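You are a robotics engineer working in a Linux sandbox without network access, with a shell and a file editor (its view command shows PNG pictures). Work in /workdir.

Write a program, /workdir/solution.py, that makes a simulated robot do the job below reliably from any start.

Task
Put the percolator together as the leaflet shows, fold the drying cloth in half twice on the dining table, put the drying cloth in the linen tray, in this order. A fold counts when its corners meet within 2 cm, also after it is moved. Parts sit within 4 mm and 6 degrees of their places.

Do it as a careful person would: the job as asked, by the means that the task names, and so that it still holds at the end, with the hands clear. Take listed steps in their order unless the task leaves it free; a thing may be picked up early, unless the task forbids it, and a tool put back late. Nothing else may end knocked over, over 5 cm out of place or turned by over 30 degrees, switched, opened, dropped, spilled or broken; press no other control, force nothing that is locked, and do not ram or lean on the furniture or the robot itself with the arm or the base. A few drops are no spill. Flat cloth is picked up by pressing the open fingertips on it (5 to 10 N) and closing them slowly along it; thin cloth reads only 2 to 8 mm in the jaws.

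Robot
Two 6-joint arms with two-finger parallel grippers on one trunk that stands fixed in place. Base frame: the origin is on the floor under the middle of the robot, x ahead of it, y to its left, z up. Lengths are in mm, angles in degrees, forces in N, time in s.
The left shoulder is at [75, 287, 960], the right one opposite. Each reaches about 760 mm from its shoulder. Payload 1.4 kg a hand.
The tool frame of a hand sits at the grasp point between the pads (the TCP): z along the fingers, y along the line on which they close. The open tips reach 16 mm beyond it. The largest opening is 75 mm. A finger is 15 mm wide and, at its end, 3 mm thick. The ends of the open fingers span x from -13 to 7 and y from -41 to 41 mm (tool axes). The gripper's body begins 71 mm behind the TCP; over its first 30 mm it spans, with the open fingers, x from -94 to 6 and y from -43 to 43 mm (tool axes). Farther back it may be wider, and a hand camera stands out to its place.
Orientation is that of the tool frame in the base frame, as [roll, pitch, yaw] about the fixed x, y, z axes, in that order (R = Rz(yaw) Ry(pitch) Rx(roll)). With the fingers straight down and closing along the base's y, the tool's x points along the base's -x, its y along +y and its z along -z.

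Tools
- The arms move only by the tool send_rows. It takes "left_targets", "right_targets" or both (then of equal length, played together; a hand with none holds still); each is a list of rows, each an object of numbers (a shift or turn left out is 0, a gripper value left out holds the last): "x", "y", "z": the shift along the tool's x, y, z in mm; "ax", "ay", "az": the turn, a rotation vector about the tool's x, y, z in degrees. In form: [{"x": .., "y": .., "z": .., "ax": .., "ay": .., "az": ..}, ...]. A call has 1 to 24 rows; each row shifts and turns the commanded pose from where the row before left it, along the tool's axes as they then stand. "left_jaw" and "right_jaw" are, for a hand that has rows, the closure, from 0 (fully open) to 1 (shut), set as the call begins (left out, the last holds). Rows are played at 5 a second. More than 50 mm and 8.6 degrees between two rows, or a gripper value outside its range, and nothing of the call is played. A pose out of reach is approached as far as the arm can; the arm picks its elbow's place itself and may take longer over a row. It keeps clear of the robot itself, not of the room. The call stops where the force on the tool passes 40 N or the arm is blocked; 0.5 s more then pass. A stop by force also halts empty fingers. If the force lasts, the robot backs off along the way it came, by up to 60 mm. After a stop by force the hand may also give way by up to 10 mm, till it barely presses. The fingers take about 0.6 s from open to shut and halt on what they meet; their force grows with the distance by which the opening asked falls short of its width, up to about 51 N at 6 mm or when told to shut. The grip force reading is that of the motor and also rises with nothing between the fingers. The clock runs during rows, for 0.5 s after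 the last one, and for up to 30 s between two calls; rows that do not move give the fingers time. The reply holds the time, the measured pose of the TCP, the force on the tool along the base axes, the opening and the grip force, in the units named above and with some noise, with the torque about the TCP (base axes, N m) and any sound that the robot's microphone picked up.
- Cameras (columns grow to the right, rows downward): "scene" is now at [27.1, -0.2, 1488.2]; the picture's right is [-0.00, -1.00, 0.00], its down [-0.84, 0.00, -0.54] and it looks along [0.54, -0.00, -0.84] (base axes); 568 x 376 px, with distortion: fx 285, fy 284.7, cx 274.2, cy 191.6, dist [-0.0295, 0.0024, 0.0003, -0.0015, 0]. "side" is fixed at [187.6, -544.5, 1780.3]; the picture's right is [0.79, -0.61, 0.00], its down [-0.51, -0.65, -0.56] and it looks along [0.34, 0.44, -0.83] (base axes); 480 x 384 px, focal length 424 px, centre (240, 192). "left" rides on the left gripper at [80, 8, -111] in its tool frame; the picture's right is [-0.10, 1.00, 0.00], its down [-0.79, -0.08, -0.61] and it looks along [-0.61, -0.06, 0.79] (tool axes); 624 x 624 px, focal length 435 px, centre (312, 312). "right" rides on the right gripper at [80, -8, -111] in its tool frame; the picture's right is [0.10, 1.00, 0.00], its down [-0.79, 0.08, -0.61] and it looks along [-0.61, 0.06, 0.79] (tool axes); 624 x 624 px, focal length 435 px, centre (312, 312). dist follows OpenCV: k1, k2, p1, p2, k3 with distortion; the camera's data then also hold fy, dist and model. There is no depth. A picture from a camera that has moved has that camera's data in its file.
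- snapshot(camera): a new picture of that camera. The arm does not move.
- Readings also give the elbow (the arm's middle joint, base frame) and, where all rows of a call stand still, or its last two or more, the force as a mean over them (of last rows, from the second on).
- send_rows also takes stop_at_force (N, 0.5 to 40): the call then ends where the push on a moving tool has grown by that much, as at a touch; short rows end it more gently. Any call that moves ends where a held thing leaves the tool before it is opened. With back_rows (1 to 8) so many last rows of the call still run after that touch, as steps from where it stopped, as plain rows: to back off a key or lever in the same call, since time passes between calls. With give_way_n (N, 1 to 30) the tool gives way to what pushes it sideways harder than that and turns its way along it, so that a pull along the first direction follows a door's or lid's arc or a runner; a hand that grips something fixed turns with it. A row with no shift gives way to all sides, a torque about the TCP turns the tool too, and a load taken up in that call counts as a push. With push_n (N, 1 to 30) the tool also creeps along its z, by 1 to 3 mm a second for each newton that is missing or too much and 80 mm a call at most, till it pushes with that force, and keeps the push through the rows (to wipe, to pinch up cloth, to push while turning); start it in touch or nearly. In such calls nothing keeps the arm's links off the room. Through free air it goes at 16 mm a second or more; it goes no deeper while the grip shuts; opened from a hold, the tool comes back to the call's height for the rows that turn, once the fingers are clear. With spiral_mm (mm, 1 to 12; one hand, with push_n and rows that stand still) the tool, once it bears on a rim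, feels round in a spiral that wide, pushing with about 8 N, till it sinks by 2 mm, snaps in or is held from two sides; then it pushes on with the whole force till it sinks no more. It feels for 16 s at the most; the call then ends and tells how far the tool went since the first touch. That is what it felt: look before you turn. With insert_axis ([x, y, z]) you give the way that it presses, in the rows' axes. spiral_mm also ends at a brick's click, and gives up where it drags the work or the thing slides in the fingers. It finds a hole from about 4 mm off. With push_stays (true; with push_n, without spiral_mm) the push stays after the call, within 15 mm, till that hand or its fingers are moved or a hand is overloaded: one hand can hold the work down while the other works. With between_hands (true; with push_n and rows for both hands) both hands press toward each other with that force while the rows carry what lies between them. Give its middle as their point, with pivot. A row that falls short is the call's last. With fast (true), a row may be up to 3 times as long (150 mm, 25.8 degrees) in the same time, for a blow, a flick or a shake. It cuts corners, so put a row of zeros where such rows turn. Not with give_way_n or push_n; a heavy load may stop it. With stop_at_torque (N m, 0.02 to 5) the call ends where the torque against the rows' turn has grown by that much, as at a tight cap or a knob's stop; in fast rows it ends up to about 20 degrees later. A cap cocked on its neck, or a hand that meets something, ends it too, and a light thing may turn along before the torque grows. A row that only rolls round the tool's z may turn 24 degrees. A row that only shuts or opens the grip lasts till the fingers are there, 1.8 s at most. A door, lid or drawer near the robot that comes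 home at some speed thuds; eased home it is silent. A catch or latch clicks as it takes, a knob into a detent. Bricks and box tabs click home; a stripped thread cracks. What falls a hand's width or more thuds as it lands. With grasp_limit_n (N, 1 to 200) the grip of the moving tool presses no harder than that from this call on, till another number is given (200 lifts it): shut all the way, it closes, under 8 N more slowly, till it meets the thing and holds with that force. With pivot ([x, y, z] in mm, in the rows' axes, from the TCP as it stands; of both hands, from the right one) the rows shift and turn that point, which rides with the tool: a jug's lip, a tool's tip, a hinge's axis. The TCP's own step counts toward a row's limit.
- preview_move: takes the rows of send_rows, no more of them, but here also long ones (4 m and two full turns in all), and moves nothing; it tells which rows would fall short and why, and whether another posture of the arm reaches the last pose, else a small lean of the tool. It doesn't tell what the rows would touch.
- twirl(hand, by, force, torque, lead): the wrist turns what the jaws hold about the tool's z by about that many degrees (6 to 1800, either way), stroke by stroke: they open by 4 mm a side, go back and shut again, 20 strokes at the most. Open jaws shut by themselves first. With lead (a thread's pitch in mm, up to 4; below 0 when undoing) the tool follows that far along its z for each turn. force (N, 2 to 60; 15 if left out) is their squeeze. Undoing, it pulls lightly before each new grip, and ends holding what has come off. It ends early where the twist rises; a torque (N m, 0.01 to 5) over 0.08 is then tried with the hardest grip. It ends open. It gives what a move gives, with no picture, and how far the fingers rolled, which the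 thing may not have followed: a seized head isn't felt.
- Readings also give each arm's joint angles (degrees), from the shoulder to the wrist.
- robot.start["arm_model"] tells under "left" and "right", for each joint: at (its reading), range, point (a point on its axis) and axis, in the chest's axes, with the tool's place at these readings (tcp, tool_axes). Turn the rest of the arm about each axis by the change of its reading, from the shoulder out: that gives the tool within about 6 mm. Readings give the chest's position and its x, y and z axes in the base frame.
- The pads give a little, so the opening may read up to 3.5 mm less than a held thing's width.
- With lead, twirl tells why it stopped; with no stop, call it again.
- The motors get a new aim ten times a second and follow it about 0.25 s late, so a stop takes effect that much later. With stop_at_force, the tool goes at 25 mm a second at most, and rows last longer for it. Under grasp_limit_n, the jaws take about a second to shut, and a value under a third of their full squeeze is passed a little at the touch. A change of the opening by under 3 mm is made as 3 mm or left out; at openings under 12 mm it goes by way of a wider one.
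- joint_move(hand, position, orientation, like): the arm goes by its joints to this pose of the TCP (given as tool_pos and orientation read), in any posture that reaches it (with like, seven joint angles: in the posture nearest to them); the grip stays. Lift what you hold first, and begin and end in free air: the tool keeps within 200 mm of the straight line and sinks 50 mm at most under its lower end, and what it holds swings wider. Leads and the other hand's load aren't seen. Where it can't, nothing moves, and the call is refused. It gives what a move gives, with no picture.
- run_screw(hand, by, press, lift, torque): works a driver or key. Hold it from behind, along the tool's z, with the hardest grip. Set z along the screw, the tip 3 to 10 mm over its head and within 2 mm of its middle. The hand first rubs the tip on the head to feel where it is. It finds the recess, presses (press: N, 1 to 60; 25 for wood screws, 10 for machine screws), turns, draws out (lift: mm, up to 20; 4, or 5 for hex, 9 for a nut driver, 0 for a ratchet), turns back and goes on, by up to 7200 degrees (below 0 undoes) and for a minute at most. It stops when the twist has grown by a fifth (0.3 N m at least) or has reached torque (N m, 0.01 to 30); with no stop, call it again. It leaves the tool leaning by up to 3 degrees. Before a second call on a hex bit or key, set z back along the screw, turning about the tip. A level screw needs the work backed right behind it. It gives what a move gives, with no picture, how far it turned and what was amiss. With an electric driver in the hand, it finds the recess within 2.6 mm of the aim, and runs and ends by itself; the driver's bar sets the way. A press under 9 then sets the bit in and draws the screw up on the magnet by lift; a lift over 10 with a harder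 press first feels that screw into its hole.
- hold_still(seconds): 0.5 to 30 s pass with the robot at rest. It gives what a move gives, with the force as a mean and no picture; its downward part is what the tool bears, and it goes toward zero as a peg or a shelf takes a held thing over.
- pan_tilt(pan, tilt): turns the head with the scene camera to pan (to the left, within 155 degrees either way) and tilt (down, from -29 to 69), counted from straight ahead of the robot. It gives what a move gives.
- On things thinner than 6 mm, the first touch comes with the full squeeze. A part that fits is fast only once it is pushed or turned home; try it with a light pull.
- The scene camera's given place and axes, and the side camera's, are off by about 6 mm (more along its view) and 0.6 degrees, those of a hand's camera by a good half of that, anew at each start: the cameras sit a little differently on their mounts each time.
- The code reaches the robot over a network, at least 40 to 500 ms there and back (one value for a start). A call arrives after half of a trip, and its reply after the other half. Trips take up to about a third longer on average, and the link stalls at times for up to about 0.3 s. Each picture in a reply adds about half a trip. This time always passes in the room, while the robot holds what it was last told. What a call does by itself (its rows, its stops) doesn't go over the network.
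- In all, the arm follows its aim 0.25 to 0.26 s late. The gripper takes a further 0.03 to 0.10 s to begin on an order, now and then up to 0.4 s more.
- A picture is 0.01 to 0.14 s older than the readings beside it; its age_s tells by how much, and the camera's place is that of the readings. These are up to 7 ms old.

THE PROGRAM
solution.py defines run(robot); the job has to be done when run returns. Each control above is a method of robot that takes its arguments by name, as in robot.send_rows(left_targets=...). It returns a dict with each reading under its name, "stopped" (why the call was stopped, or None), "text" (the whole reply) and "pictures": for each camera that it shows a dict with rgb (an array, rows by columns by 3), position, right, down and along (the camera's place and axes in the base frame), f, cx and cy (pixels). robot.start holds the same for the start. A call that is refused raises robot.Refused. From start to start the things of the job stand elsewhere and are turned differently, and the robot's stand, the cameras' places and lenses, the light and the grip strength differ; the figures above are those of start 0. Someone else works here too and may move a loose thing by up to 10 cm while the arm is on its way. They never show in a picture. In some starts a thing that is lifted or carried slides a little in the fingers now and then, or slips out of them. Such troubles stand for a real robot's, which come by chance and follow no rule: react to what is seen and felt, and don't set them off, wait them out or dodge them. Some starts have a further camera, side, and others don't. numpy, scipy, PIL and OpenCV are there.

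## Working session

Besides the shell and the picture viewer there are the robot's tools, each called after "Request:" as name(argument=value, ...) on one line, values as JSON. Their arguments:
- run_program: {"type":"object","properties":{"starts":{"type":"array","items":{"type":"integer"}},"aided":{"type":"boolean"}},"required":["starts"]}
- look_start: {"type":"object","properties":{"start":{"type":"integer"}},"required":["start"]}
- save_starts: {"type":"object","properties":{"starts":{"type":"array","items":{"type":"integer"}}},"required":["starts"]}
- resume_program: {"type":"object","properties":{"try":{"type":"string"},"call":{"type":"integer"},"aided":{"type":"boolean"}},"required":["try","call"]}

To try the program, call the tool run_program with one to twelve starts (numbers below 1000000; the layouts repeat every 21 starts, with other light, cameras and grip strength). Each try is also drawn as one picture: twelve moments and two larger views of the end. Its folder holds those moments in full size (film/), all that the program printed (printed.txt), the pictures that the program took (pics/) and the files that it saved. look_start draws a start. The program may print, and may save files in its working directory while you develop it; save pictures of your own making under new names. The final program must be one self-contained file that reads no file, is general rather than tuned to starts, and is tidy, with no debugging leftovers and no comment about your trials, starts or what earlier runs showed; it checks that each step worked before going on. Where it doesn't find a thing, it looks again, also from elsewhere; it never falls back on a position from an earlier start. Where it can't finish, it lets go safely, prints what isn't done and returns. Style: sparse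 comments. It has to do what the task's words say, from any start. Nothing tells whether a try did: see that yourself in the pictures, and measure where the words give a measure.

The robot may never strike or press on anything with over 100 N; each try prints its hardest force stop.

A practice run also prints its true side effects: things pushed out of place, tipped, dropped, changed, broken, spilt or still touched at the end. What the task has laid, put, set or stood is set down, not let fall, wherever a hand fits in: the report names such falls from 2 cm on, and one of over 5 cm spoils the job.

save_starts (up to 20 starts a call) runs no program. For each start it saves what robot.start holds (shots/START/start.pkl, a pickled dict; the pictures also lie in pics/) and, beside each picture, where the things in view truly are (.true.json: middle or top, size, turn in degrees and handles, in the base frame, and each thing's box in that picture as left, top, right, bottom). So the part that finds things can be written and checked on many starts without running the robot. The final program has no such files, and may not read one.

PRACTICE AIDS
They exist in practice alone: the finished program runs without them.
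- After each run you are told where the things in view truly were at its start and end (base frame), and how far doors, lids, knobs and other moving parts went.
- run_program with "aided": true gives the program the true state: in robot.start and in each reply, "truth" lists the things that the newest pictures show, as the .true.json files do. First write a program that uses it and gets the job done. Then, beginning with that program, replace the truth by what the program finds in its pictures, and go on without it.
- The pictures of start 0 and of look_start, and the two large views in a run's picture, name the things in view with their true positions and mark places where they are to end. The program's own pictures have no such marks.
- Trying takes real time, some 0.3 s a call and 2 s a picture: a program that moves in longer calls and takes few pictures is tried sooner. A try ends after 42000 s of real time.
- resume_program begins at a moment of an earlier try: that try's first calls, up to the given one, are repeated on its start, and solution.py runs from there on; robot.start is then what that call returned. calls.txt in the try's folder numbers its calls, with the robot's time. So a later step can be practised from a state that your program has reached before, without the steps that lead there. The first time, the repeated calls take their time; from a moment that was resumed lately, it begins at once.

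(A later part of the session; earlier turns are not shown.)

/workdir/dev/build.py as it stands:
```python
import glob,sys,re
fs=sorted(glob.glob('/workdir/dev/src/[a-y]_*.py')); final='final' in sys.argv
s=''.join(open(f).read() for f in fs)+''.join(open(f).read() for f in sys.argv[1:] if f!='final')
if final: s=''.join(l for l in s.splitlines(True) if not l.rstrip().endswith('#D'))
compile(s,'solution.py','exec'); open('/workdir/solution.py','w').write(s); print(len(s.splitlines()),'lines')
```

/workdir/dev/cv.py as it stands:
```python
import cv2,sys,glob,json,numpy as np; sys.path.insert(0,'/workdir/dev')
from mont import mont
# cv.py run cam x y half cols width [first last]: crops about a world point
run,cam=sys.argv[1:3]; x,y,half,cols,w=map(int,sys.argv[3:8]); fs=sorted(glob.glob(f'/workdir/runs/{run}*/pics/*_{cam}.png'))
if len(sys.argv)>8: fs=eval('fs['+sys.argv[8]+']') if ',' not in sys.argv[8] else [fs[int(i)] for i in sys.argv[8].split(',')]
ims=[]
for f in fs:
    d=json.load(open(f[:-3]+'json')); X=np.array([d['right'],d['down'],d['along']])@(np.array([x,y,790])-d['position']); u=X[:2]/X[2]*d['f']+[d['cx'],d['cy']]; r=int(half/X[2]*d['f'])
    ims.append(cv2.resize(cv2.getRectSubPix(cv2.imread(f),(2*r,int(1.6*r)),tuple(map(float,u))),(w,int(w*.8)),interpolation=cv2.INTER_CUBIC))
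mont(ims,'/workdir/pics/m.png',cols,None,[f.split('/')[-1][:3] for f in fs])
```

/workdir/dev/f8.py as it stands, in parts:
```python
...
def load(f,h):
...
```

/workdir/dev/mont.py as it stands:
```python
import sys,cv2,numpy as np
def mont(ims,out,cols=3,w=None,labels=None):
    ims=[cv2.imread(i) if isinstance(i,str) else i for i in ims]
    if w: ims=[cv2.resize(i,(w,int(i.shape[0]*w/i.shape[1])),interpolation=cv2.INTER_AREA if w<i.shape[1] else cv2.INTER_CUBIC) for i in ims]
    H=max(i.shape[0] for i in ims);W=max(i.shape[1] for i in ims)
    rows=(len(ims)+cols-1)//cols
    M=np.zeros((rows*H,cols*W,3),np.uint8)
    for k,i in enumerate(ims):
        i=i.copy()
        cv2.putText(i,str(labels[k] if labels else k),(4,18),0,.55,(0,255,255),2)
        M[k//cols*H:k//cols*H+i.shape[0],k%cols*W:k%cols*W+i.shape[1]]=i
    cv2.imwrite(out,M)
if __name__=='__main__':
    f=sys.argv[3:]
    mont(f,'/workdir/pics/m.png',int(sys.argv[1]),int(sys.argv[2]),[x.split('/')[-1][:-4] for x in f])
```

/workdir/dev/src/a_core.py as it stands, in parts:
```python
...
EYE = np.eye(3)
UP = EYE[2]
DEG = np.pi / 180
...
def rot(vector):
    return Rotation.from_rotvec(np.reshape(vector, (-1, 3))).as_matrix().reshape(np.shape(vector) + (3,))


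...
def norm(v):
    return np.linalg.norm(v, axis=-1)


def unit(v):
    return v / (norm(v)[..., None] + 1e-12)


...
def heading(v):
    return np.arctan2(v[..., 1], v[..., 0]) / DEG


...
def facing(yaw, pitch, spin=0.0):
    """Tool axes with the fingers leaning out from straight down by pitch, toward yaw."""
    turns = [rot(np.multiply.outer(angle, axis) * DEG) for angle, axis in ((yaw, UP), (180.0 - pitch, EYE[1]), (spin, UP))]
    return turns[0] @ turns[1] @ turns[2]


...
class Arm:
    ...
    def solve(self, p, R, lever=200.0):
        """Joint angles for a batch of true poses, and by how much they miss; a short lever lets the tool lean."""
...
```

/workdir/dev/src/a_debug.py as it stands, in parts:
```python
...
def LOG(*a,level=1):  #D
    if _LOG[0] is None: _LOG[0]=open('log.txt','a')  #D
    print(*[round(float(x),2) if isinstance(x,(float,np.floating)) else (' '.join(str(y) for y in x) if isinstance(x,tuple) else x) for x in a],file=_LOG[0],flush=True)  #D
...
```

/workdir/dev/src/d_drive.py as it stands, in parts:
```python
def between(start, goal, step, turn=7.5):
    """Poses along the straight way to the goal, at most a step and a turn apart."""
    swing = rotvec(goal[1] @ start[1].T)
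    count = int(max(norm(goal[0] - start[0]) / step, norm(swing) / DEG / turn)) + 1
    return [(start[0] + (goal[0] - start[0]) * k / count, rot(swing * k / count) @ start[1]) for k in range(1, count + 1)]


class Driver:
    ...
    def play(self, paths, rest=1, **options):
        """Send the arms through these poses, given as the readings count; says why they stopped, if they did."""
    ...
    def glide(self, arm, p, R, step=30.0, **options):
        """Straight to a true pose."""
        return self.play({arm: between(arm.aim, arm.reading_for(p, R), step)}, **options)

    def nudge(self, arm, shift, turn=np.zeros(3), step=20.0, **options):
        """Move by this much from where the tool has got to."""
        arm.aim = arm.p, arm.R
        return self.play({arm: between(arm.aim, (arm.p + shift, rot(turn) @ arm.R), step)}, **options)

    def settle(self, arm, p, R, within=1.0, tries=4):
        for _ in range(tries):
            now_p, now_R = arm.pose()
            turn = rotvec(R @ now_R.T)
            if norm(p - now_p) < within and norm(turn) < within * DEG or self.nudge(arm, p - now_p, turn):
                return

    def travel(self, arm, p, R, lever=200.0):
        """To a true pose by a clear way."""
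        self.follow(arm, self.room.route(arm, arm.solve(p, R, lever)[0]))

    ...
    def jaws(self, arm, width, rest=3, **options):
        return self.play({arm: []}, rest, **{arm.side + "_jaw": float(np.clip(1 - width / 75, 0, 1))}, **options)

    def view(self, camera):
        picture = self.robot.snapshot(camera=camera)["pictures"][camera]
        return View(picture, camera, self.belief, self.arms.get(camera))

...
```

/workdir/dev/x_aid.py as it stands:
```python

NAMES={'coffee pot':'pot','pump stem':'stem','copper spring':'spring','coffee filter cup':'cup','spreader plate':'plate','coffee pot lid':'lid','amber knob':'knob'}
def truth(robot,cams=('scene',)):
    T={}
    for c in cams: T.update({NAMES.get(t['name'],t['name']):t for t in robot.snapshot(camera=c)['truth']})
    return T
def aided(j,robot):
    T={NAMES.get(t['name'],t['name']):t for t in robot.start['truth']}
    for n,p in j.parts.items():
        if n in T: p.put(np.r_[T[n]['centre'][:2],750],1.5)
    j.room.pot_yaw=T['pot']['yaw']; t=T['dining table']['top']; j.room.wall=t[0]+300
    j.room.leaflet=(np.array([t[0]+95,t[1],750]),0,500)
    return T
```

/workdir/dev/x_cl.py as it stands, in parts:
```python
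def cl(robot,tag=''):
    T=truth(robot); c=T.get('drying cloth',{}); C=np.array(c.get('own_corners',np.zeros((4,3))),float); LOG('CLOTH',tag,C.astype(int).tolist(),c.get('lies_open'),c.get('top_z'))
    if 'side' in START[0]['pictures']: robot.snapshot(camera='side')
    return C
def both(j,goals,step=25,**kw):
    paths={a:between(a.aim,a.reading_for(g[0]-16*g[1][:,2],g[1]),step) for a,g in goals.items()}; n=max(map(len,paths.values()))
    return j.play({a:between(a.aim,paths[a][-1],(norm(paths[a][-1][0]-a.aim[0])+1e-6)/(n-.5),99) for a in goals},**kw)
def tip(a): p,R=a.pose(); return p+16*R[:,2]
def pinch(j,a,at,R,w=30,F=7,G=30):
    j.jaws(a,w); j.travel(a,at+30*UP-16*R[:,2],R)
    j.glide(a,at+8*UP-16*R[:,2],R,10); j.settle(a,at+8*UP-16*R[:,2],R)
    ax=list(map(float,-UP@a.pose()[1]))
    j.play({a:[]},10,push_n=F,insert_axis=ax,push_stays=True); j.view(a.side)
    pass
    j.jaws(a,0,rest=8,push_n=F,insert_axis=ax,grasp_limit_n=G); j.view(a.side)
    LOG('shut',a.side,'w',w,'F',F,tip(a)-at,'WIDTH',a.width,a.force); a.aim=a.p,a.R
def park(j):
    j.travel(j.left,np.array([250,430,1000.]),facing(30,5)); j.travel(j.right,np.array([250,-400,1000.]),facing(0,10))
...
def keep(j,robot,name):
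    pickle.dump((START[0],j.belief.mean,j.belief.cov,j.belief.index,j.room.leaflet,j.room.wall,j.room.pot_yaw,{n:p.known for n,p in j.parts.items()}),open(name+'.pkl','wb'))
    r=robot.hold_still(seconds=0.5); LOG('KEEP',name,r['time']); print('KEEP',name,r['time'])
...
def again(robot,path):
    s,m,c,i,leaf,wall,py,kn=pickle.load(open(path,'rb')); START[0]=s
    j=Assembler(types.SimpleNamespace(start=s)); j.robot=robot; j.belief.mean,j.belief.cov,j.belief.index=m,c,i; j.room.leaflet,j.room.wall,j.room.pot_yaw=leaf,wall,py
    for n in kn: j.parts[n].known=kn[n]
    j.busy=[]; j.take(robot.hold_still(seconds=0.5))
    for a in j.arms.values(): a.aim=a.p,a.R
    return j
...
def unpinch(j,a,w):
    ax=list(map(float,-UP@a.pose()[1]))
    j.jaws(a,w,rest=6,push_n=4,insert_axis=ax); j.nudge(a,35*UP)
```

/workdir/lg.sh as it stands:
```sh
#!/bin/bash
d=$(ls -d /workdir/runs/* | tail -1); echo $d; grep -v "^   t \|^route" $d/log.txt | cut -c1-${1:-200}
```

View /workdir/pics/m.png

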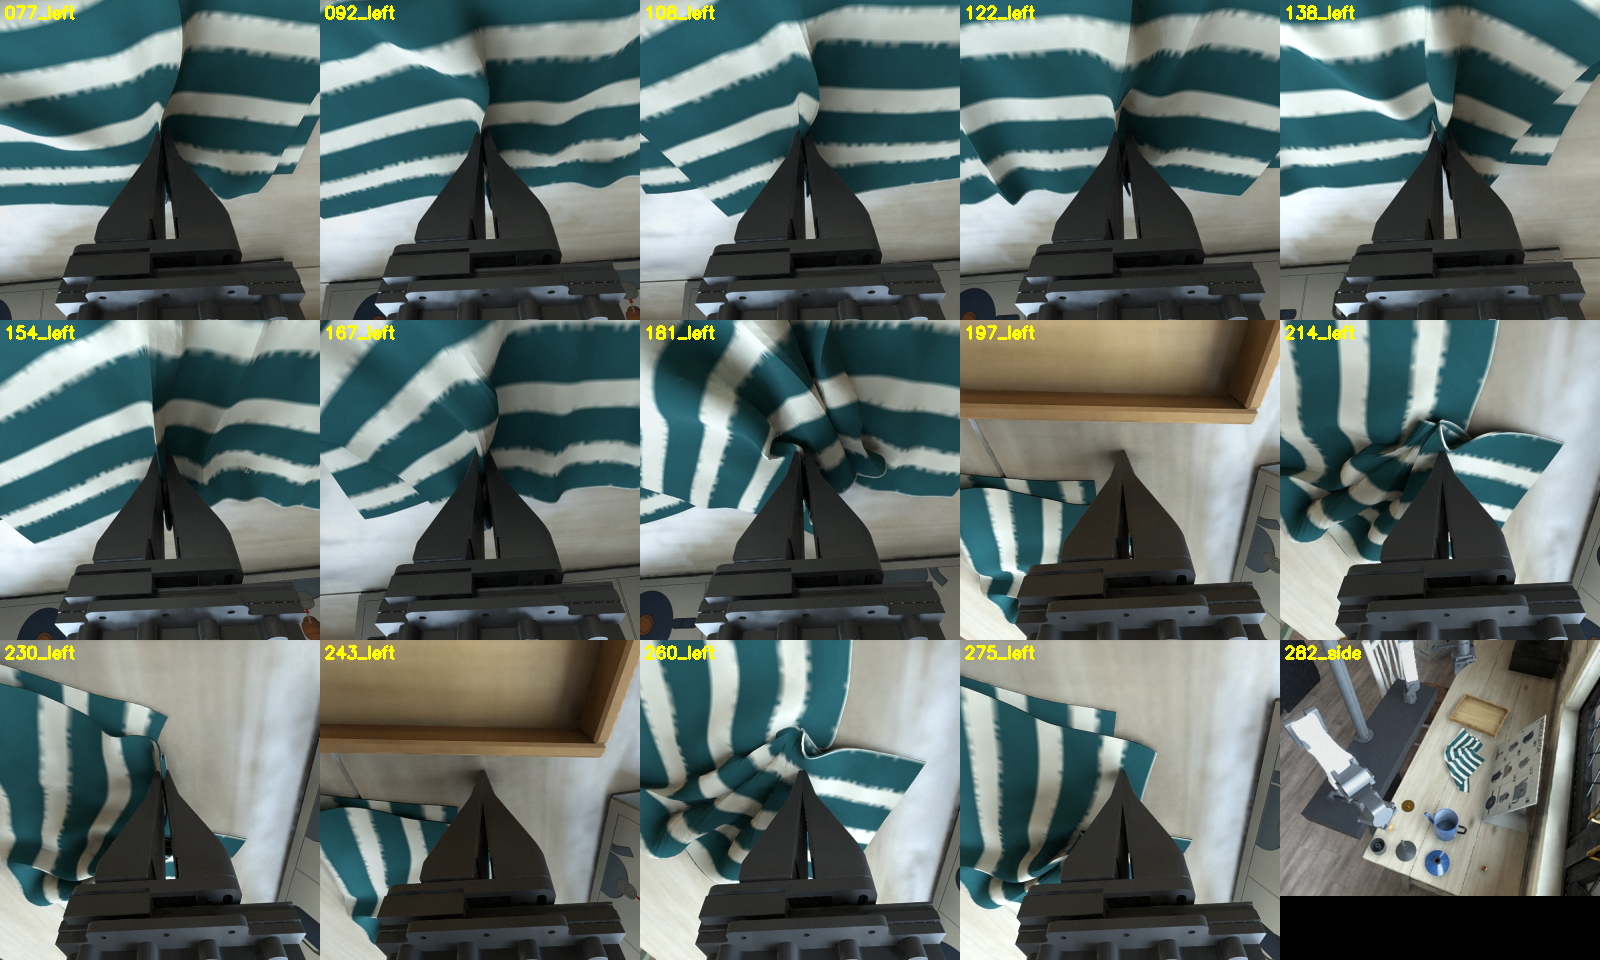

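```bash
cd /workdir && cat > dev/x4.py <<'EOF'
def run(robot):
    j=again(robot,'/workdir/runs/013_start2/strip.pkl'); L,Rr=j.left,j.right
    C=cl(robot); r,l=C[:2].mean(0),C[2:].mean(0); ey=unit(l-r); ex=np.cross(ey,UP); yaw=heading(ex)
    R=facing(yaw,0); pinch(j,L,(l+r)/2-55*ex,R,66,8,50); cl(robot,'pinched'); m=np.r_[tip(L)[:2],751]
    for dy,dz,roll in((0,100,0),(0,205,0),(-100,205,0),(-80,160,10),(-20,110,25),(50,60,40),(110,30,50),(150,10,50)):
        Rk=rot(-ex*roll*DEG)@R
        q,miss=L.solve(m+dy*ey+dz*UP-16*Rk[:,2],Rk); both(j,{L:(m+dy*ey+dz*UP,Rk)}); C=cl(robot,(dy,dz)); LOG(tip(L),L.width,miss,q/DEG)
    j.jaws(L,20,rest=5); j.nudge(L,40*UP+30*ey); park(j); cl(robot,'fold 2'); keep(j,robot,'square')
EOF
sed -i 's/    return j.play({a:between(a.aim,paths\[a\]\[-1\],(norm(paths\[a\]\[-1\]\[0\]-a.aim\[0\])+1e-6)\/(n-.5),99) for a in goals},\*\*kw)/    return j.play({a:[(a.aim[0]+(paths[a][-1][0]-a.aim[0])*k\/n,rot(rotvec(paths[a][-1][1]@a.aim[1].T)*k\/n)@a.aim[1]) for k in range(1,n+1)] for a in goals},**kw)/' dev/x_cl.py
python3 dev/build.py dev/x_aid.py dev/x_cl.py dev/x4.py
```

```text
955 lines
```

Request:
resume_program(try="013_start2", call=48, aided=true)

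```text
start 2: the program ran to its end; ended at 115 s after 47 calls; force stops 0; side effects: none; picture: runs/016_start2/film.png
truly, at the start (base frame, mm): coffee pot middle [456.0, -267.0, 807.0], turned -1.0 degrees; pump stem middle [338.0, -400.0, 815.0], turned 165.0 degrees; copper spring middle [645.0, -360.0, 760.0], turned 36.0 degrees; coffee filter cup middle [234.0, -426.0, 770.0], turned -76.0 degrees; spreader plate middle [266.0, -219.0, 757.0], turned 1.0 degrees; coffee pot lid middle [470.0, -401.0, 773.0], turned -155.0 degrees; amber knob middle [236.0, -337.0, 765.0], turned 2.0 degrees; drying cloth middle [375.0, 41.0, 751.0], its own corners [[226.0, -164.0, 751.0], [508.0, -166.0, 751.0], [517.0, 237.0, 751.0], [235.0, 239.0, 751.0]], 100% lying open; dining table top [471.0, 30.0, 750.0], turned -90.0 degrees; linen tray top [417.0, 411.0, 757.0], turned -99.0 degrees; leaflet middle [666.0, 38.0, 883.0], turned -87.0 degrees
truly, at the end (base frame, mm): coffee pot middle [456.0, -267.0, 807.0], turned -1.0 degrees; pump stem middle [338.0, -400.0, 815.0], turned 165.0 degrees; copper spring middle [645.0, -360.0, 760.0], turned 36.0 degrees; coffee filter cup middle [234.0, -426.0, 770.0], turned -76.0 degrees; spreader plate middle [266.0, -219.0, 757.0], turned 1.0 degrees; coffee pot lid middle [470.0, -401.0, 773.0], turned -155.0 degrees; amber knob middle [236.0, -337.0, 765.0], turned 2.0 degrees; drying cloth middle [368.0, 103.0, 760.0], its own corners [[424.0, -1.0, 751.0], [431.0, 16.0, 766.0], [444.0, 36.0, 751.0], [421.0, 37.0, 751.0]], 25% lying open; dining table top [471.0, 30.0, 750.0], turned -90.0 degrees; linen tray top [417.0, 411.0, 757.0], turned -99.0 degrees; linen tray middle [417.0,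 411.0, 765.0], turned -99.0 degrees
KEEP square 114.8
```

```bash
cd /workdir && ./lg.sh; python3 dev/cv.py 016 side 380 40 230 4 360 -11:
```

```text
/workdir/runs/016_start2
CLOTH  [[425, -166, 751], [429, -159, 753], [444, 228, 752], [434, 234, 751]] 0.51 769.0
shut left w 66 F 8 [ 1.1  -0.43  1.06] WIDTH 9.9 [-1.1  2.   8.8]
CLOTH pinched [[427, -146, 751], [432, -131, 753], [449, 211, 751], [440, 210, 751]] 0.45 785.0
CLOTH 0 100 [[422, -124, 751], [432, -99, 753], [454, 173, 751], [445, 173, 751]] 0.38 847.0
[377.64  35.73 826.34] 3.0 0.0 [35.55 44.11 69.68 66.46 87.56 33.04]
CLOTH 0 205 [[426, 5, 755], [429, 8, 787], [437, 80, 773], [427, 46, 766]] 0.08 970.0
[377.52  34.8  949.72] 3.0 9.38 [35.32 40.46 52.56 85.   87.41 33.06]
CLOTH -100 205 [[425, -11, 757], [428, -6, 788], [440, 64, 770], [427, 31, 765]] 0.08 970.0
[376.84  30.53 949.09] 3.0 34.2 [44.5  50.32 36.8  85.   87.02 43.2 ]
CLOTH -80 160 [[436, -14, 751], [433, -48, 751], [452, 5, 751], [430, 10, 751]] 0.12 931.0
[376.14 -44.46 911.01] 3.0 0.0 [40.25 50.   46.23 77.63 79.77 38.26]
CLOTH -20 110 [[433, -17, 751], [427, -47, 751], [452, 3, 751], [430, 8, 751]] 0.14 873.0
[377.45  15.62 857.61] 3.0 0.0 [29.12 34.33 88.25 45.41 65.59 29.16]
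CLOTH 50 60 [[433, -16, 751], [428, -46, 751], [450, 13, 751], [429, 13, 751]] 0.2 827.0
[382.5   84.67 812.27] 3.0 0.0 [ 14.5   35.3  106.47  27.93  48.88  15.92]
CLOTH 110 30 [[434, -22, 751], [435, -17, 767], [451, 26, 751], [428, 26, 751]] 0.23 795.0
[381.81 144.52 780.41] 3.0 0.0 [  2.15  43.47 107.12  29.37  37.76  -0.02]
CLOTH 150 10 [[422, -1, 751], [430, 17, 767], [444, 35, 751], [421, 37, 751]] 0.24 784.0
[381.54 183.2  764.62] 3.0 0.0 [ -3.95  48.47 103.67  35.23  38.14  -9.57]
CLOTH fold 2 [[424, -1, 751], [431, 16, 766], [444, 36, 751], [421, 37, 751]] 0.25 782.0
KEEP square 114.8
```

View /workdir/pics/m.png

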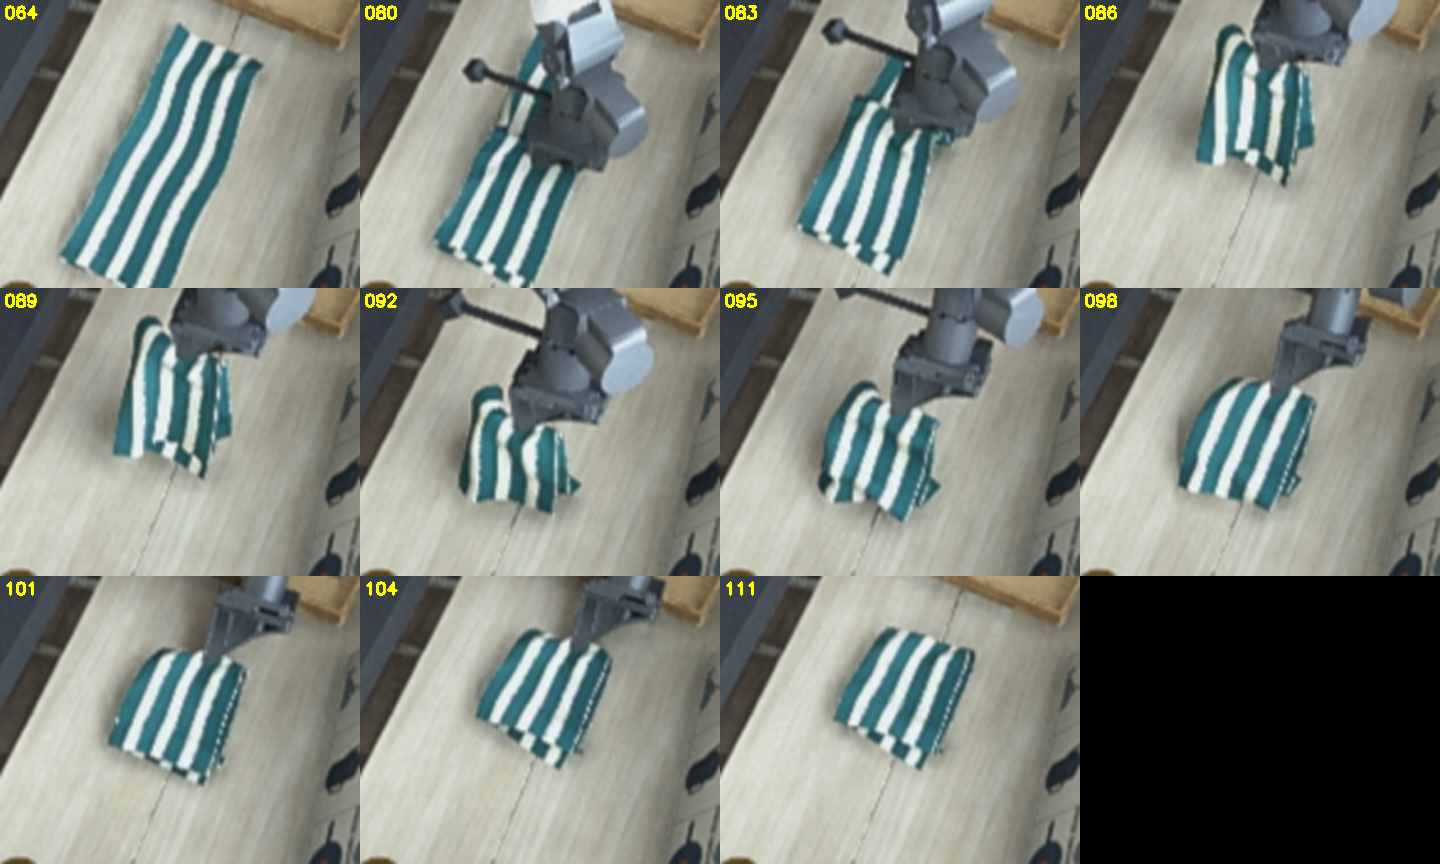

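```bash
cd /workdir && grep -n " 19.[0-9] s" runs/013_start2/calls.txt; cat > dev/x4.py <<'EOF'
def run(robot):
    j=again(robot,'/workdir/runs/013_start2/flat.pkl'); L,Rr=j.left,j.right
    for w,off in((50,0),(38,0),(62,0),(74,0),(50,7),(50,14),(50,21),(50,28),(38,14),(62,14),(74,14)):
        C=np.array(truth(robot)['drying cloth']['own_corners']); ey=unit(C[3]-C[0]+C[2]-C[1]); ex=np.cross(ey,UP); yaw=heading(ex)
        pinch(j,L,(C[0]+C[3])/2+off*ey+40*ex,facing(yaw,0),w,7,50); c=truth(robot)['drying cloth']; D=np.array(c['own_corners'])
        LOG('   off',off,'top',c['top_z']-751,'edge len',norm(C[3]-C[0]),'left to tip',(tip(L)-D[0])@ey,(D[3]-tip(L))@ey)
        unpinch(j,L,w)
EOF
python3 dev/build.py dev/x_aid.py dev/x_cl.py dev/x4.py
```

```text
17:17 19.9 s hold_still
954 lines
```

Request:
resume_program(try="013_start2", call=17, aided=true)

```text
start 2: the program ran to its end; ended at 213 s after 159 calls; force stops 0; side effects: none; picture: runs/017_start2/film.png
truly, at the start (base frame, mm): coffee pot middle [456.0, -267.0, 807.0], turned -1.0 degrees; pump stem middle [338.0, -400.0, 815.0], turned 165.0 degrees; copper spring middle [645.0, -360.0, 760.0], turned 36.0 degrees; coffee filter cup middle [234.0, -426.0, 770.0], turned -76.0 degrees; spreader plate middle [266.0, -219.0, 757.0], turned 1.0 degrees; coffee pot lid middle [470.0, -401.0, 773.0], turned -155.0 degrees; amber knob middle [236.0, -337.0, 765.0], turned 2.0 degrees; drying cloth middle [375.0, 41.0, 751.0], its own corners [[226.0, -164.0, 751.0], [508.0, -166.0, 751.0], [517.0, 237.0, 751.0], [235.0, 239.0, 751.0]], 100% lying open; dining table top [471.0, 30.0, 750.0], turned -90.0 degrees; linen tray top [417.0, 411.0, 757.0], turned -99.0 degrees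; leaflet middle [666.0, 38.0, 883.0], turned -87.0 degrees
truly, at the end (base frame, mm): coffee pot middle [456.0, -267.0, 807.0], turned -1.0 degrees; pump stem middle [338.0, -400.0, 815.0], turned 165.0 degrees; copper spring middle [645.0, -360.0, 760.0], turned 36.0 degrees; coffee filter cup middle [234.0, -426.0, 770.0], turned -76.0 degrees; spreader plate middle [266.0, -219.0, 757.0], turned 1.0 degrees; coffee pot lid middle [470.0, -401.0, 773.0], turned -155.0 degrees; amber knob middle [236.0, -337.0, 765.0], turned 2.0 degrees; drying cloth middle [330.0, 20.0, 754.0], its own corners [[177.0, -118.0, 752.0], [452.0, -165.0, 751.0], [417.0, 220.0, 751.0], [162.0, 104.0, 748.0]], 83% lying open; dining table top [471.0, 30.0, 750.0], turned -90.0 degrees; linen tray top [417.0, 411.0, 757.0], turned -99.0 degrees; leaflet middle [666.0, 38.0, 883.0], turned -87.0 degrees
```

```bash
cd /workdir && ./lg.sh; d=$(ls -d runs/* | tail -1); python3 dev/mont.py 4 400 $(ls $d/pics/*left.png | tail -22 | awk 'NR%2==0')
```

```text
/workdir/runs/017_start2
shut left w 50 F 7 [0.35 0.68 0.5 ] WIDTH 2.1 [-1.1  1.1  7.6]
   off 0 top 16.0 edge len 403.1 left to tip 179.53 168.49
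shut left w 38 F 7 [-1.24  0.3   0.43] WIDTH 2.1 [-0.5  1.9  7.4]
   off 0 top 16.0 edge len 374.01 left to tip 178.28 170.73
shut left w 62 F 7 [-0.81  1.1   0.54] WIDTH 2.4 [1.  1.4 7.4]
   off 0 top 30.0 edge len 364.17 left to tip 159.8 149.4
shut left w 74 F 7 [-0.59 -2.08  0.59] WIDTH 2.4 [0.2 0.5 8.7]
   off 0 top 44.0 edge len 330.1 left to tip 143.82 127.53
shut left w 50 F 7 [ 0.05 -3.86  0.68] WIDTH 6.3 [ 1.2 -0.1  8.2]
   off 7 top 32.0 edge len 284.57 left to tip 147.36 142.4
shut left w 50 F 7 [-0.2  -4.42  0.61] WIDTH 5.1 [0.5 0.6 7.9]
   off 14 top 26.0 edge len 291.69 left to tip 148.1 112.82
shut left w 50 F 7 [ 0.18 -2.34  0.44] WIDTH 4.8 [-0.5  1.3  7.9]
   off 21 top 27.0 edge len 266.83 left to tip 143.54 107.33
shut left w 50 F 7 [ 1.25 -5.99  0.68] WIDTH 10.5 [0.  2.9 7.3]
   off 28 top 31.0 edge len 256.7 left to tip 143.68 97.97
shut left w 38 F 7 [  2.55 -10.37   1.11] WIDTH 2.1 [0.4 0.2 7.3]
   off 14 top 26.0 edge len 265.54 left to tip 141.03 118.66
shut left w 62 F 7 [-1.4  -1.85  1.06] WIDTH 3.0 [-0.5  0.6  7.9]
   off 14 top 45.0 edge len 260.62 left to tip 115.65 94.36
shut left w 74 F 7 [-1.24 -3.09  0.77] WIDTH 5.4 [-1.5  2.   8.1]
   off 14 top 35.0 edge len 258.63 left to tip 106.13 75.92
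```

View /workdir/pics/m.png

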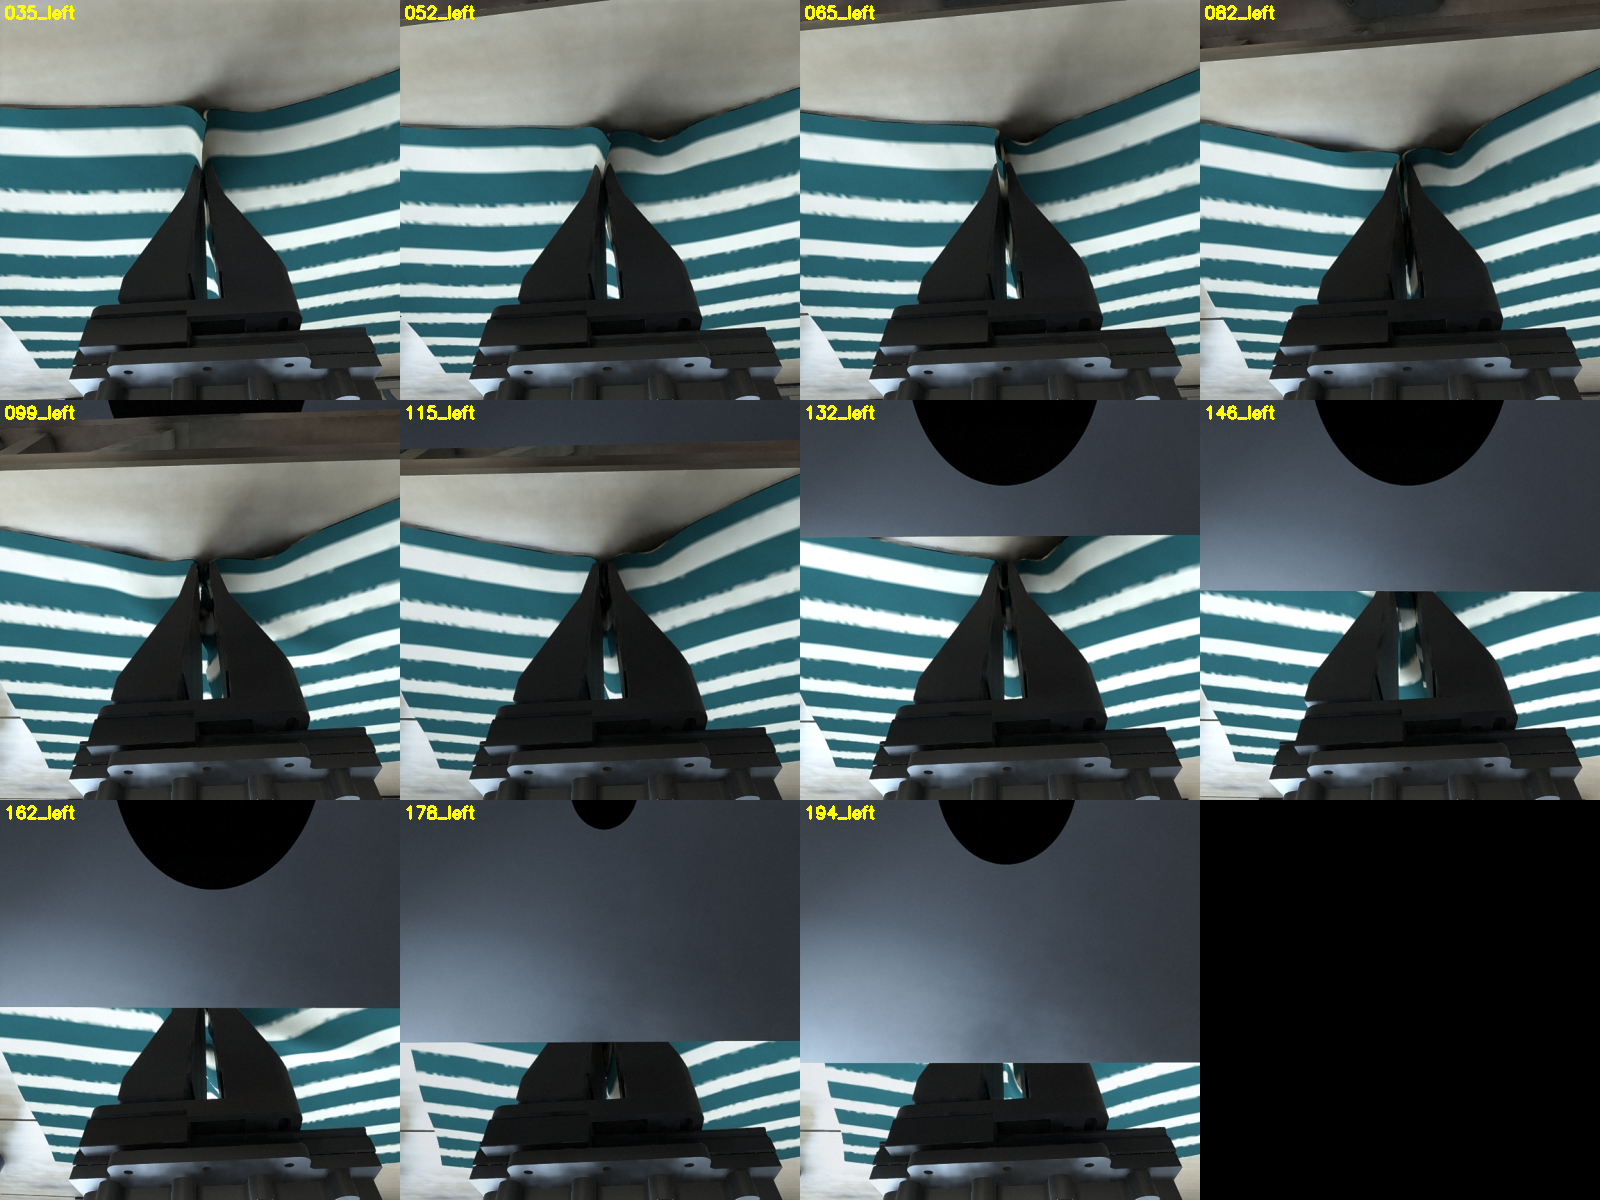

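```bash
cd /workdir && grep -n "hold_still" runs/016_start2/calls.txt | tail -3; tail -2 runs/016_start2/calls.txt; cat > dev/ortho.py <<'EOF'
import cv2,sys,glob,json,numpy as np; sys.path.insert(0,'/workdir/dev')
from mont import mont
def ortho(f,x0,x1,y0,y1,k=2,z=755):
    d=json.load(open(f[:-3]+'json')); X,Y=np.meshgrid(np.arange(x1,x0,-1/k),np.arange(y1,y0,-1/k),indexing='ij')
    P=(np.dstack([X,Y,X*0+z])-d['position'])@np.array([d['right'],d['down'],d['along']]).T
    K=np.array([[d['f'],0,d['cx']-.5],[0,d.get('fy',d['f']),d['cy']-.5],[0,0,1]])
    u=cv2.projectPoints(P.reshape(-1,3),np.zeros(3),np.zeros(3),K,np.array(d.get('dist',[0]*5),float))[0].reshape(X.shape+(2,)).astype(np.float32)
    im=cv2.remap(cv2.imread(f),u,None,cv2.INTER_CUBIC)
    for x in range(-1000,1000,50):
        if x0<x<x1: cv2.line(im,(0,int((x1-x)*k)),(12,int((x1-x)*k)),(0,0,255)); cv2.putText(im,str(x),(14,int((x1-x)*k)+4),0,.4,(0,0,255))
        if y0<x<y1: cv2.line(im,(int((y1-x)*k),im.shape[0]-12),(int((y1-x)*k),im.shape[0]),(0,0,255)); cv2.putText(im,str(x),(int((y1-x)*k)-10,im.shape[0]-14),0,.4,(0,0,255))
    return im
if __name__=='__main__':
    fs=sys.argv[7:]; mont([ortho(f,*map(int,sys.argv[1:5]),float(sys.argv[5])) for f in fs],'/workdir/pics/m.png',int(sys.argv[6]),None,[f.split('/')[-1][:-4] for f in fs])
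EOF
python3 dev/ortho.py 250 500 -50 260 2 2 $(ls runs/016*/pics/*scene.png | tail -1) $(ls runs/016*/pics/*side.png | tail -1)
```

```text
48:48 73.9 s hold_still
49:49 75.0 s hold_still
95:95 114.8 s hold_still
94 113.6 s snapshot
95 114.8 s hold_still
```

View /workdir/pics/m.png

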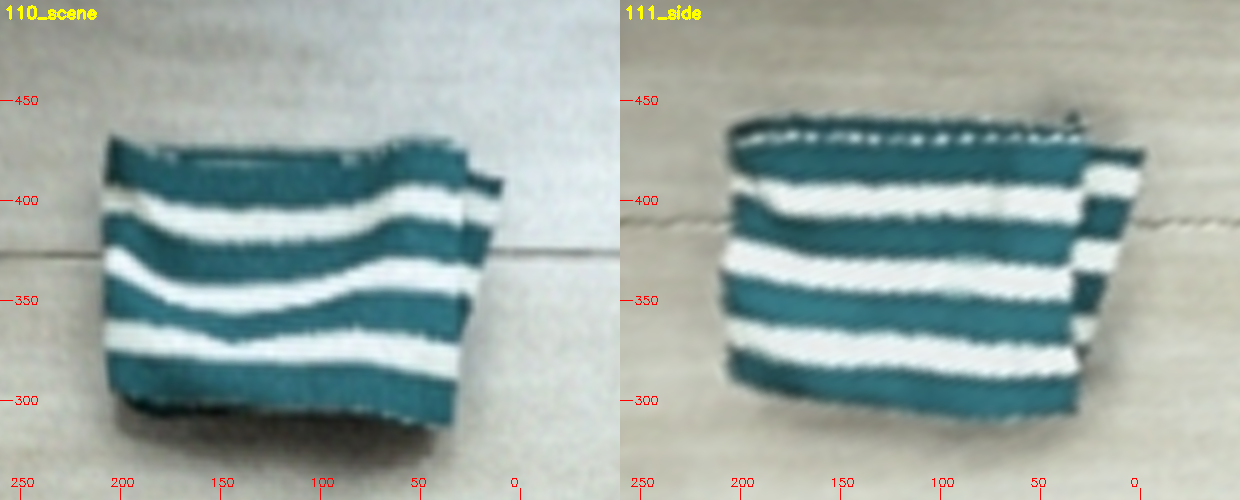

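```bash
cd /workdir && cat >> dev/x_cl.py <<'EOF'
def sweep(j,a,edge,inward,R0,depth,gap,layers,F=7,G=50,pics=True):
    """edge-push: inner finger fixed"""
    def pose(w):
        h=1.2*layers; roll=min(np.arctan2(h,w+3),12*DEG); R=rot(np.cross(inward,UP)*roll)@R0
        return np.r_[edge[:2],750]+inward*(depth-w/2*np.cos(roll))+UP*(w/2+1.5)*np.sin(roll)-16*R[:,2],R
    w=depth+gap; j.jaws(a,w); p,R=pose(w); j.travel(a,p+35*UP,R); j.glide(a,p+10*UP,R,10); j.settle(a,p+10*UP,R)
    ax=lambda: list(map(float,-UP@a.pose()[1]))
    j.play({a:[]},10,push_n=F,insert_axis=ax(),push_stays=True); j.view(a.side); LOG('  pressed',a.pose()[0]-p,a.force)
    ws=list(np.linspace(w,14,int((w-14)/7)+2)[1:])+[0]
    for k,w in enumerate(ws):
        p,R=pose(max(w,2*layers)); now=a.pose(); a.aim=a.p,a.R; d=p-now[0]; d[2]=0
        j.play({a:between(a.aim,(a.p+d,R@now[1].T@a.R),4)},1 if w else 5,push_n=F,insert_axis=ax(),push_stays=True,grasp_limit_n=G,**{a.side+'_jaw':float(1-w/75)})
        LOG('  step',w,a.width,a.pose()[0]-p,a.force,j.reply['time'])
        if pics and (k%2==1 or w==0): j.view(a.side)
    a.aim=a.p,a.R
EOF
cat > dev/x4.py <<'EOF'
def run(robot):
    j=again(robot,'/workdir/runs/016_start2/square.pkl'); L,Rr=j.left,j.right
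    C=cl(robot); ex,ey=EYE[:2]; R=facing(0,0)
    sweep(j,L,np.array([400,206,750.]),-ey,R,36,8,4); cl(robot,'pinched'); m=np.r_[tip(L)[:2],751]
    for dy,dz,roll in((-30,100,0),(-100,195,0),(-150,195,0),(-140,160,10),(-90,110,25),(-40,60,40),(0,30,50),(30,10,50)):
        Rk=rot(-ex*roll*DEG)@R
        both(j,{L:(m+dy*ey+dz*UP,Rk)}); C=cl(robot,(dy,dz)); LOG(tip(L),L.width)
    j.jaws(L,20,rest=5); j.nudge(L,40*UP+30*ey); park(j); cl(robot,'again')
EOF
python3 dev/build.py dev/x_aid.py dev/x_cl.py dev/x4.py
```

```text
970 lines
```

Request:
resume_program(try="016_start2", call=95, aided=true)

```text
start 2: the program ran to its end; ended at 156 s after 51 calls; force stops 0; side effects: none; picture: runs/018_start2/film.png
truly, at the start (base frame, mm): coffee pot middle [456.0, -267.0, 807.0], turned -1.0 degrees; pump stem middle [338.0, -400.0, 815.0], turned 165.0 degrees; copper spring middle [645.0, -360.0, 760.0], turned 36.0 degrees; coffee filter cup middle [234.0, -426.0, 770.0], turned -76.0 degrees; spreader plate middle [266.0, -219.0, 757.0], turned 1.0 degrees; coffee pot lid middle [470.0, -401.0, 773.0], turned -155.0 degrees; amber knob middle [236.0, -337.0, 765.0], turned 2.0 degrees; drying cloth middle [375.0, 41.0, 751.0], its own corners [[226.0, -164.0, 751.0], [508.0, -166.0, 751.0], [517.0, 237.0, 751.0], [235.0, 239.0, 751.0]], 100% lying open; dining table top [471.0, 30.0, 750.0], turned -90.0 degrees; linen tray top [417.0, 411.0, 757.0], turned -99.0 degrees; leaflet middle [666.0, 38.0, 883.0], turned -87.0 degrees
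truly, at the end (base frame, mm): coffee pot middle [456.0, -267.0, 807.0], turned -1.0 degrees; pump stem middle [338.0, -400.0, 815.0], turned 165.0 degrees; copper spring middle [645.0, -360.0, 760.0], turned 36.0 degrees; coffee filter cup middle [234.0, -426.0, 770.0], turned -76.0 degrees; spreader plate middle [266.0, -219.0, 757.0], turned 1.0 degrees; coffee pot lid middle [470.0, -401.0, 773.0], turned -155.0 degrees; amber knob middle [236.0, -337.0, 765.0], turned 2.0 degrees; drying cloth middle [377.0, 120.0, 762.0], its own corners [[442.0, 17.0, 751.0], [448.0, 42.0, 763.0], [451.0, 82.0, 751.0], [437.0, 64.0, 751.0]], 22% lying open; dining table top [471.0, 30.0, 750.0], turned -90.0 degrees; linen tray top [417.0, 411.0, 757.0], turned -99.0 degrees; linen tray middle [417.0, 411.0, 765.0], turned -99.0 degrees
```

```bash
cd /workdir && ./lg.sh; cat > dev/rv.sh <<'EOF'
#!/bin/bash
# rv.sh nside nhand hand [x y half]: last side crops + last hand pictures
cd /workdir; d=$(ls -d runs/* | tail -1); r=${d:5:3}
python3 dev/cv.py $r side ${4:-380} ${5:-40} ${6:-230} 5 300 -$1: ; cp pics/m.png pics/a.png
python3 dev/mont.py 5 300 $(ls $d/pics/*${3:-left}.png | tail -$2); python3 -c "
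import cv2,numpy as np; cv2.imwrite('pics/m.png',np.vstack([cv2.imread('pics/m.png'),cv2.imread('pics/a.png')]))"
EOF
chmod +x dev/rv.sh; dev/rv.sh 10 5
```

```text
/workdir/runs/018_start2
CLOTH  [[424, -1, 751], [431, 16, 766], [444, 36, 751], [421, 37, 751]] 0.25 782.0
  pressed [ 2.07 -0.92  1.99] [-0.3  0.4  6.6]
  step 38.0 38.1 [1.92 2.22 1.52] [0.1 1.5 7.5] 127.5
  step 32.0 32.1 [1.56 3.1  1.74] [0.5 1.2 8. ] 128.7
  step 26.0 24.6 [1.03 2.68 1.51] [0.6 3.7 7.6] 130.1
  step 20.0 20.4 [ 0.56 -2.93  1.82] [0.  3.3 6.8] 131.3
  step 14.0 13.5 [-0.13 -7.88  1.82] [0.7 1.5 8.3] 132.9
  step 0 4.2 [-2.2  -5.24  3.05] [-0.3  0.9  8. ] 134.9
CLOTH pinched [[426, -6, 751], [433, 10, 766], [445, 39, 751], [421, 40, 751]] 0.24 780.0
CLOTH -30 100 [[429, 3, 751], [436, 24, 767], [444, 39, 751], [421, 41, 751]] 0.21 849.0
[392.44 142.1  829.25] 3.6
CLOTH -100 195 [[450, 52, 767], [442, 43, 793], [449, 76, 769], [444, 71, 775]] 0.08 968.0
[397.72  68.71 949.6 ] 3.6
CLOTH -150 195 [[449, 44, 767], [441, 36, 794], [449, 70, 769], [443, 65, 775]] 0.09 968.0
[397.82  68.61 949.3 ] 3.6
CLOTH -140 160 [[447, 21, 751], [432, 11, 751], [453, 55, 751], [440, 48, 751]] 0.1 928.0
[397.22  30.33 908.57] 3.6
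CLOTH -90 110 [[446, 20, 751], [431, 14, 751], [453, 54, 751], [440, 47, 751]] 0.15 874.0
[397.79  80.94 856.46] 3.6
CLOTH -40 60 [[446, 20, 751], [431, 17, 751], [456, 57, 751], [440, 49, 751]] 0.18 827.0
[398.19 130.09 812.95] 3.6
CLOTH 0 30 [[450, 18, 751], [447, 20, 765], [456, 63, 751], [439, 54, 751]] 0.21 793.0
[395.88 170.96 781.87] 3.6
CLOTH 30 10 [[442, 20, 751], [447, 48, 763], [451, 82, 751], [437, 64, 751]] 0.22 790.0
[395.8  197.88 764.41] 3.6
CLOTH again [[442, 17, 751], [448, 42, 763], [451, 82, 751], [437, 64, 751]] 0.22 789.0
```

View /workdir/pics/m.png

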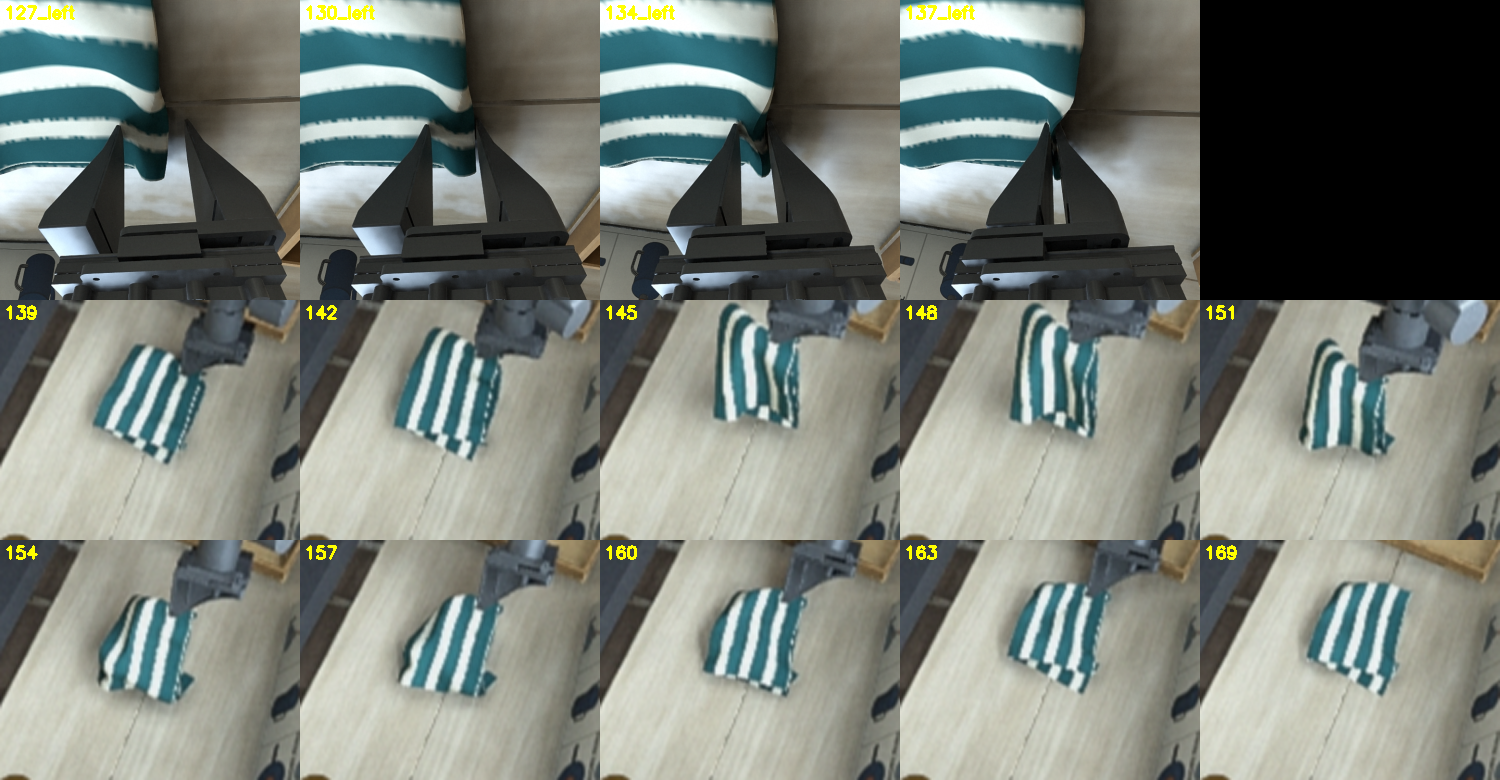

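```bash
cd /workdir && cat >> dev/x_cl.py <<'EOF'
import json
def nextpar():
    q=json.load(open('/workdir/dev/queue.json')); json.dump(q[1:] or q,open('/workdir/dev/queue.json','w')); LOG('PAR',str(q[0])); return q[0]
def spread(C): return round(max(norm(a-b) for a in C for b in C))
def fold1(j,robot,C,w=50,inset=65,pull=3,roll=30):
    L,Rr=j.left,j.right
    C=C[np.argsort(C[:,0])]; near=C[:2][np.argsort(C[:2,1])]; far=C[2:][np.argsort(C[2:,1])]
    mid=(near+far)/2; ey=unit(mid[1]-mid[0]); ex=np.cross(ey,UP); yaw=heading(ex)
    R={L:facing(yaw-90,0),Rr:facing(yaw+90,-10)}; at={L:mid[1]-inset*ey,Rr:mid[0]+inset*ey}
    for a in(L,Rr): pinch(j,a,at[a],R[a],w)
    at={a:np.r_[tip(a)[:2],751]+pull*ey*-a.mirror for a in at}; x0=490-mid[:,0].mean()
    for dx,dz,r in((0,70,0),(0,140,roll/2),(x0,140,roll),(x0-70,105,roll),(x0-170,8,roll)):
        both(j,{a:(at[a]+dx*ex+dz*UP,rot(-ey*r*DEG)@R[a]) for a in at}); cl(robot,(dx,dz)); LOG(tip(L),tip(Rr),L.force,Rr.force)
    j.play({L:[],Rr:[]},5,left_jaw=.75,right_jaw=.75)
    j.play({a:between(a.aim,(a.aim[0]+50*UP-30*ex,a.aim[1]),20) for a in at}); park(j); return cl(robot,'fold 1')
EOF
cat > dev/x4.py <<'EOF'
def run(robot):
    j=again(robot,'/workdir/runs/013_start2/flat.pkl'); P=nextpar()
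    fold1(j,robot,cl(robot),**P); keep(j,robot,'strip')
EOF
echo '[{"w":50},{"w":62,"inset":50}]' > dev/queue.json
python3 dev/build.py dev/x_aid.py dev/x_cl.py dev/x4.py; cat > lg.sh <<'EOF'
#!/bin/bash
for d in $(ls -d /workdir/runs/* | tail -${1:-1}); do echo $d; grep -v "^   t \|^route" $d/log.txt | grep "${2:-.}" | cut -c1-220; done
EOF
```

```text
980 lines
```

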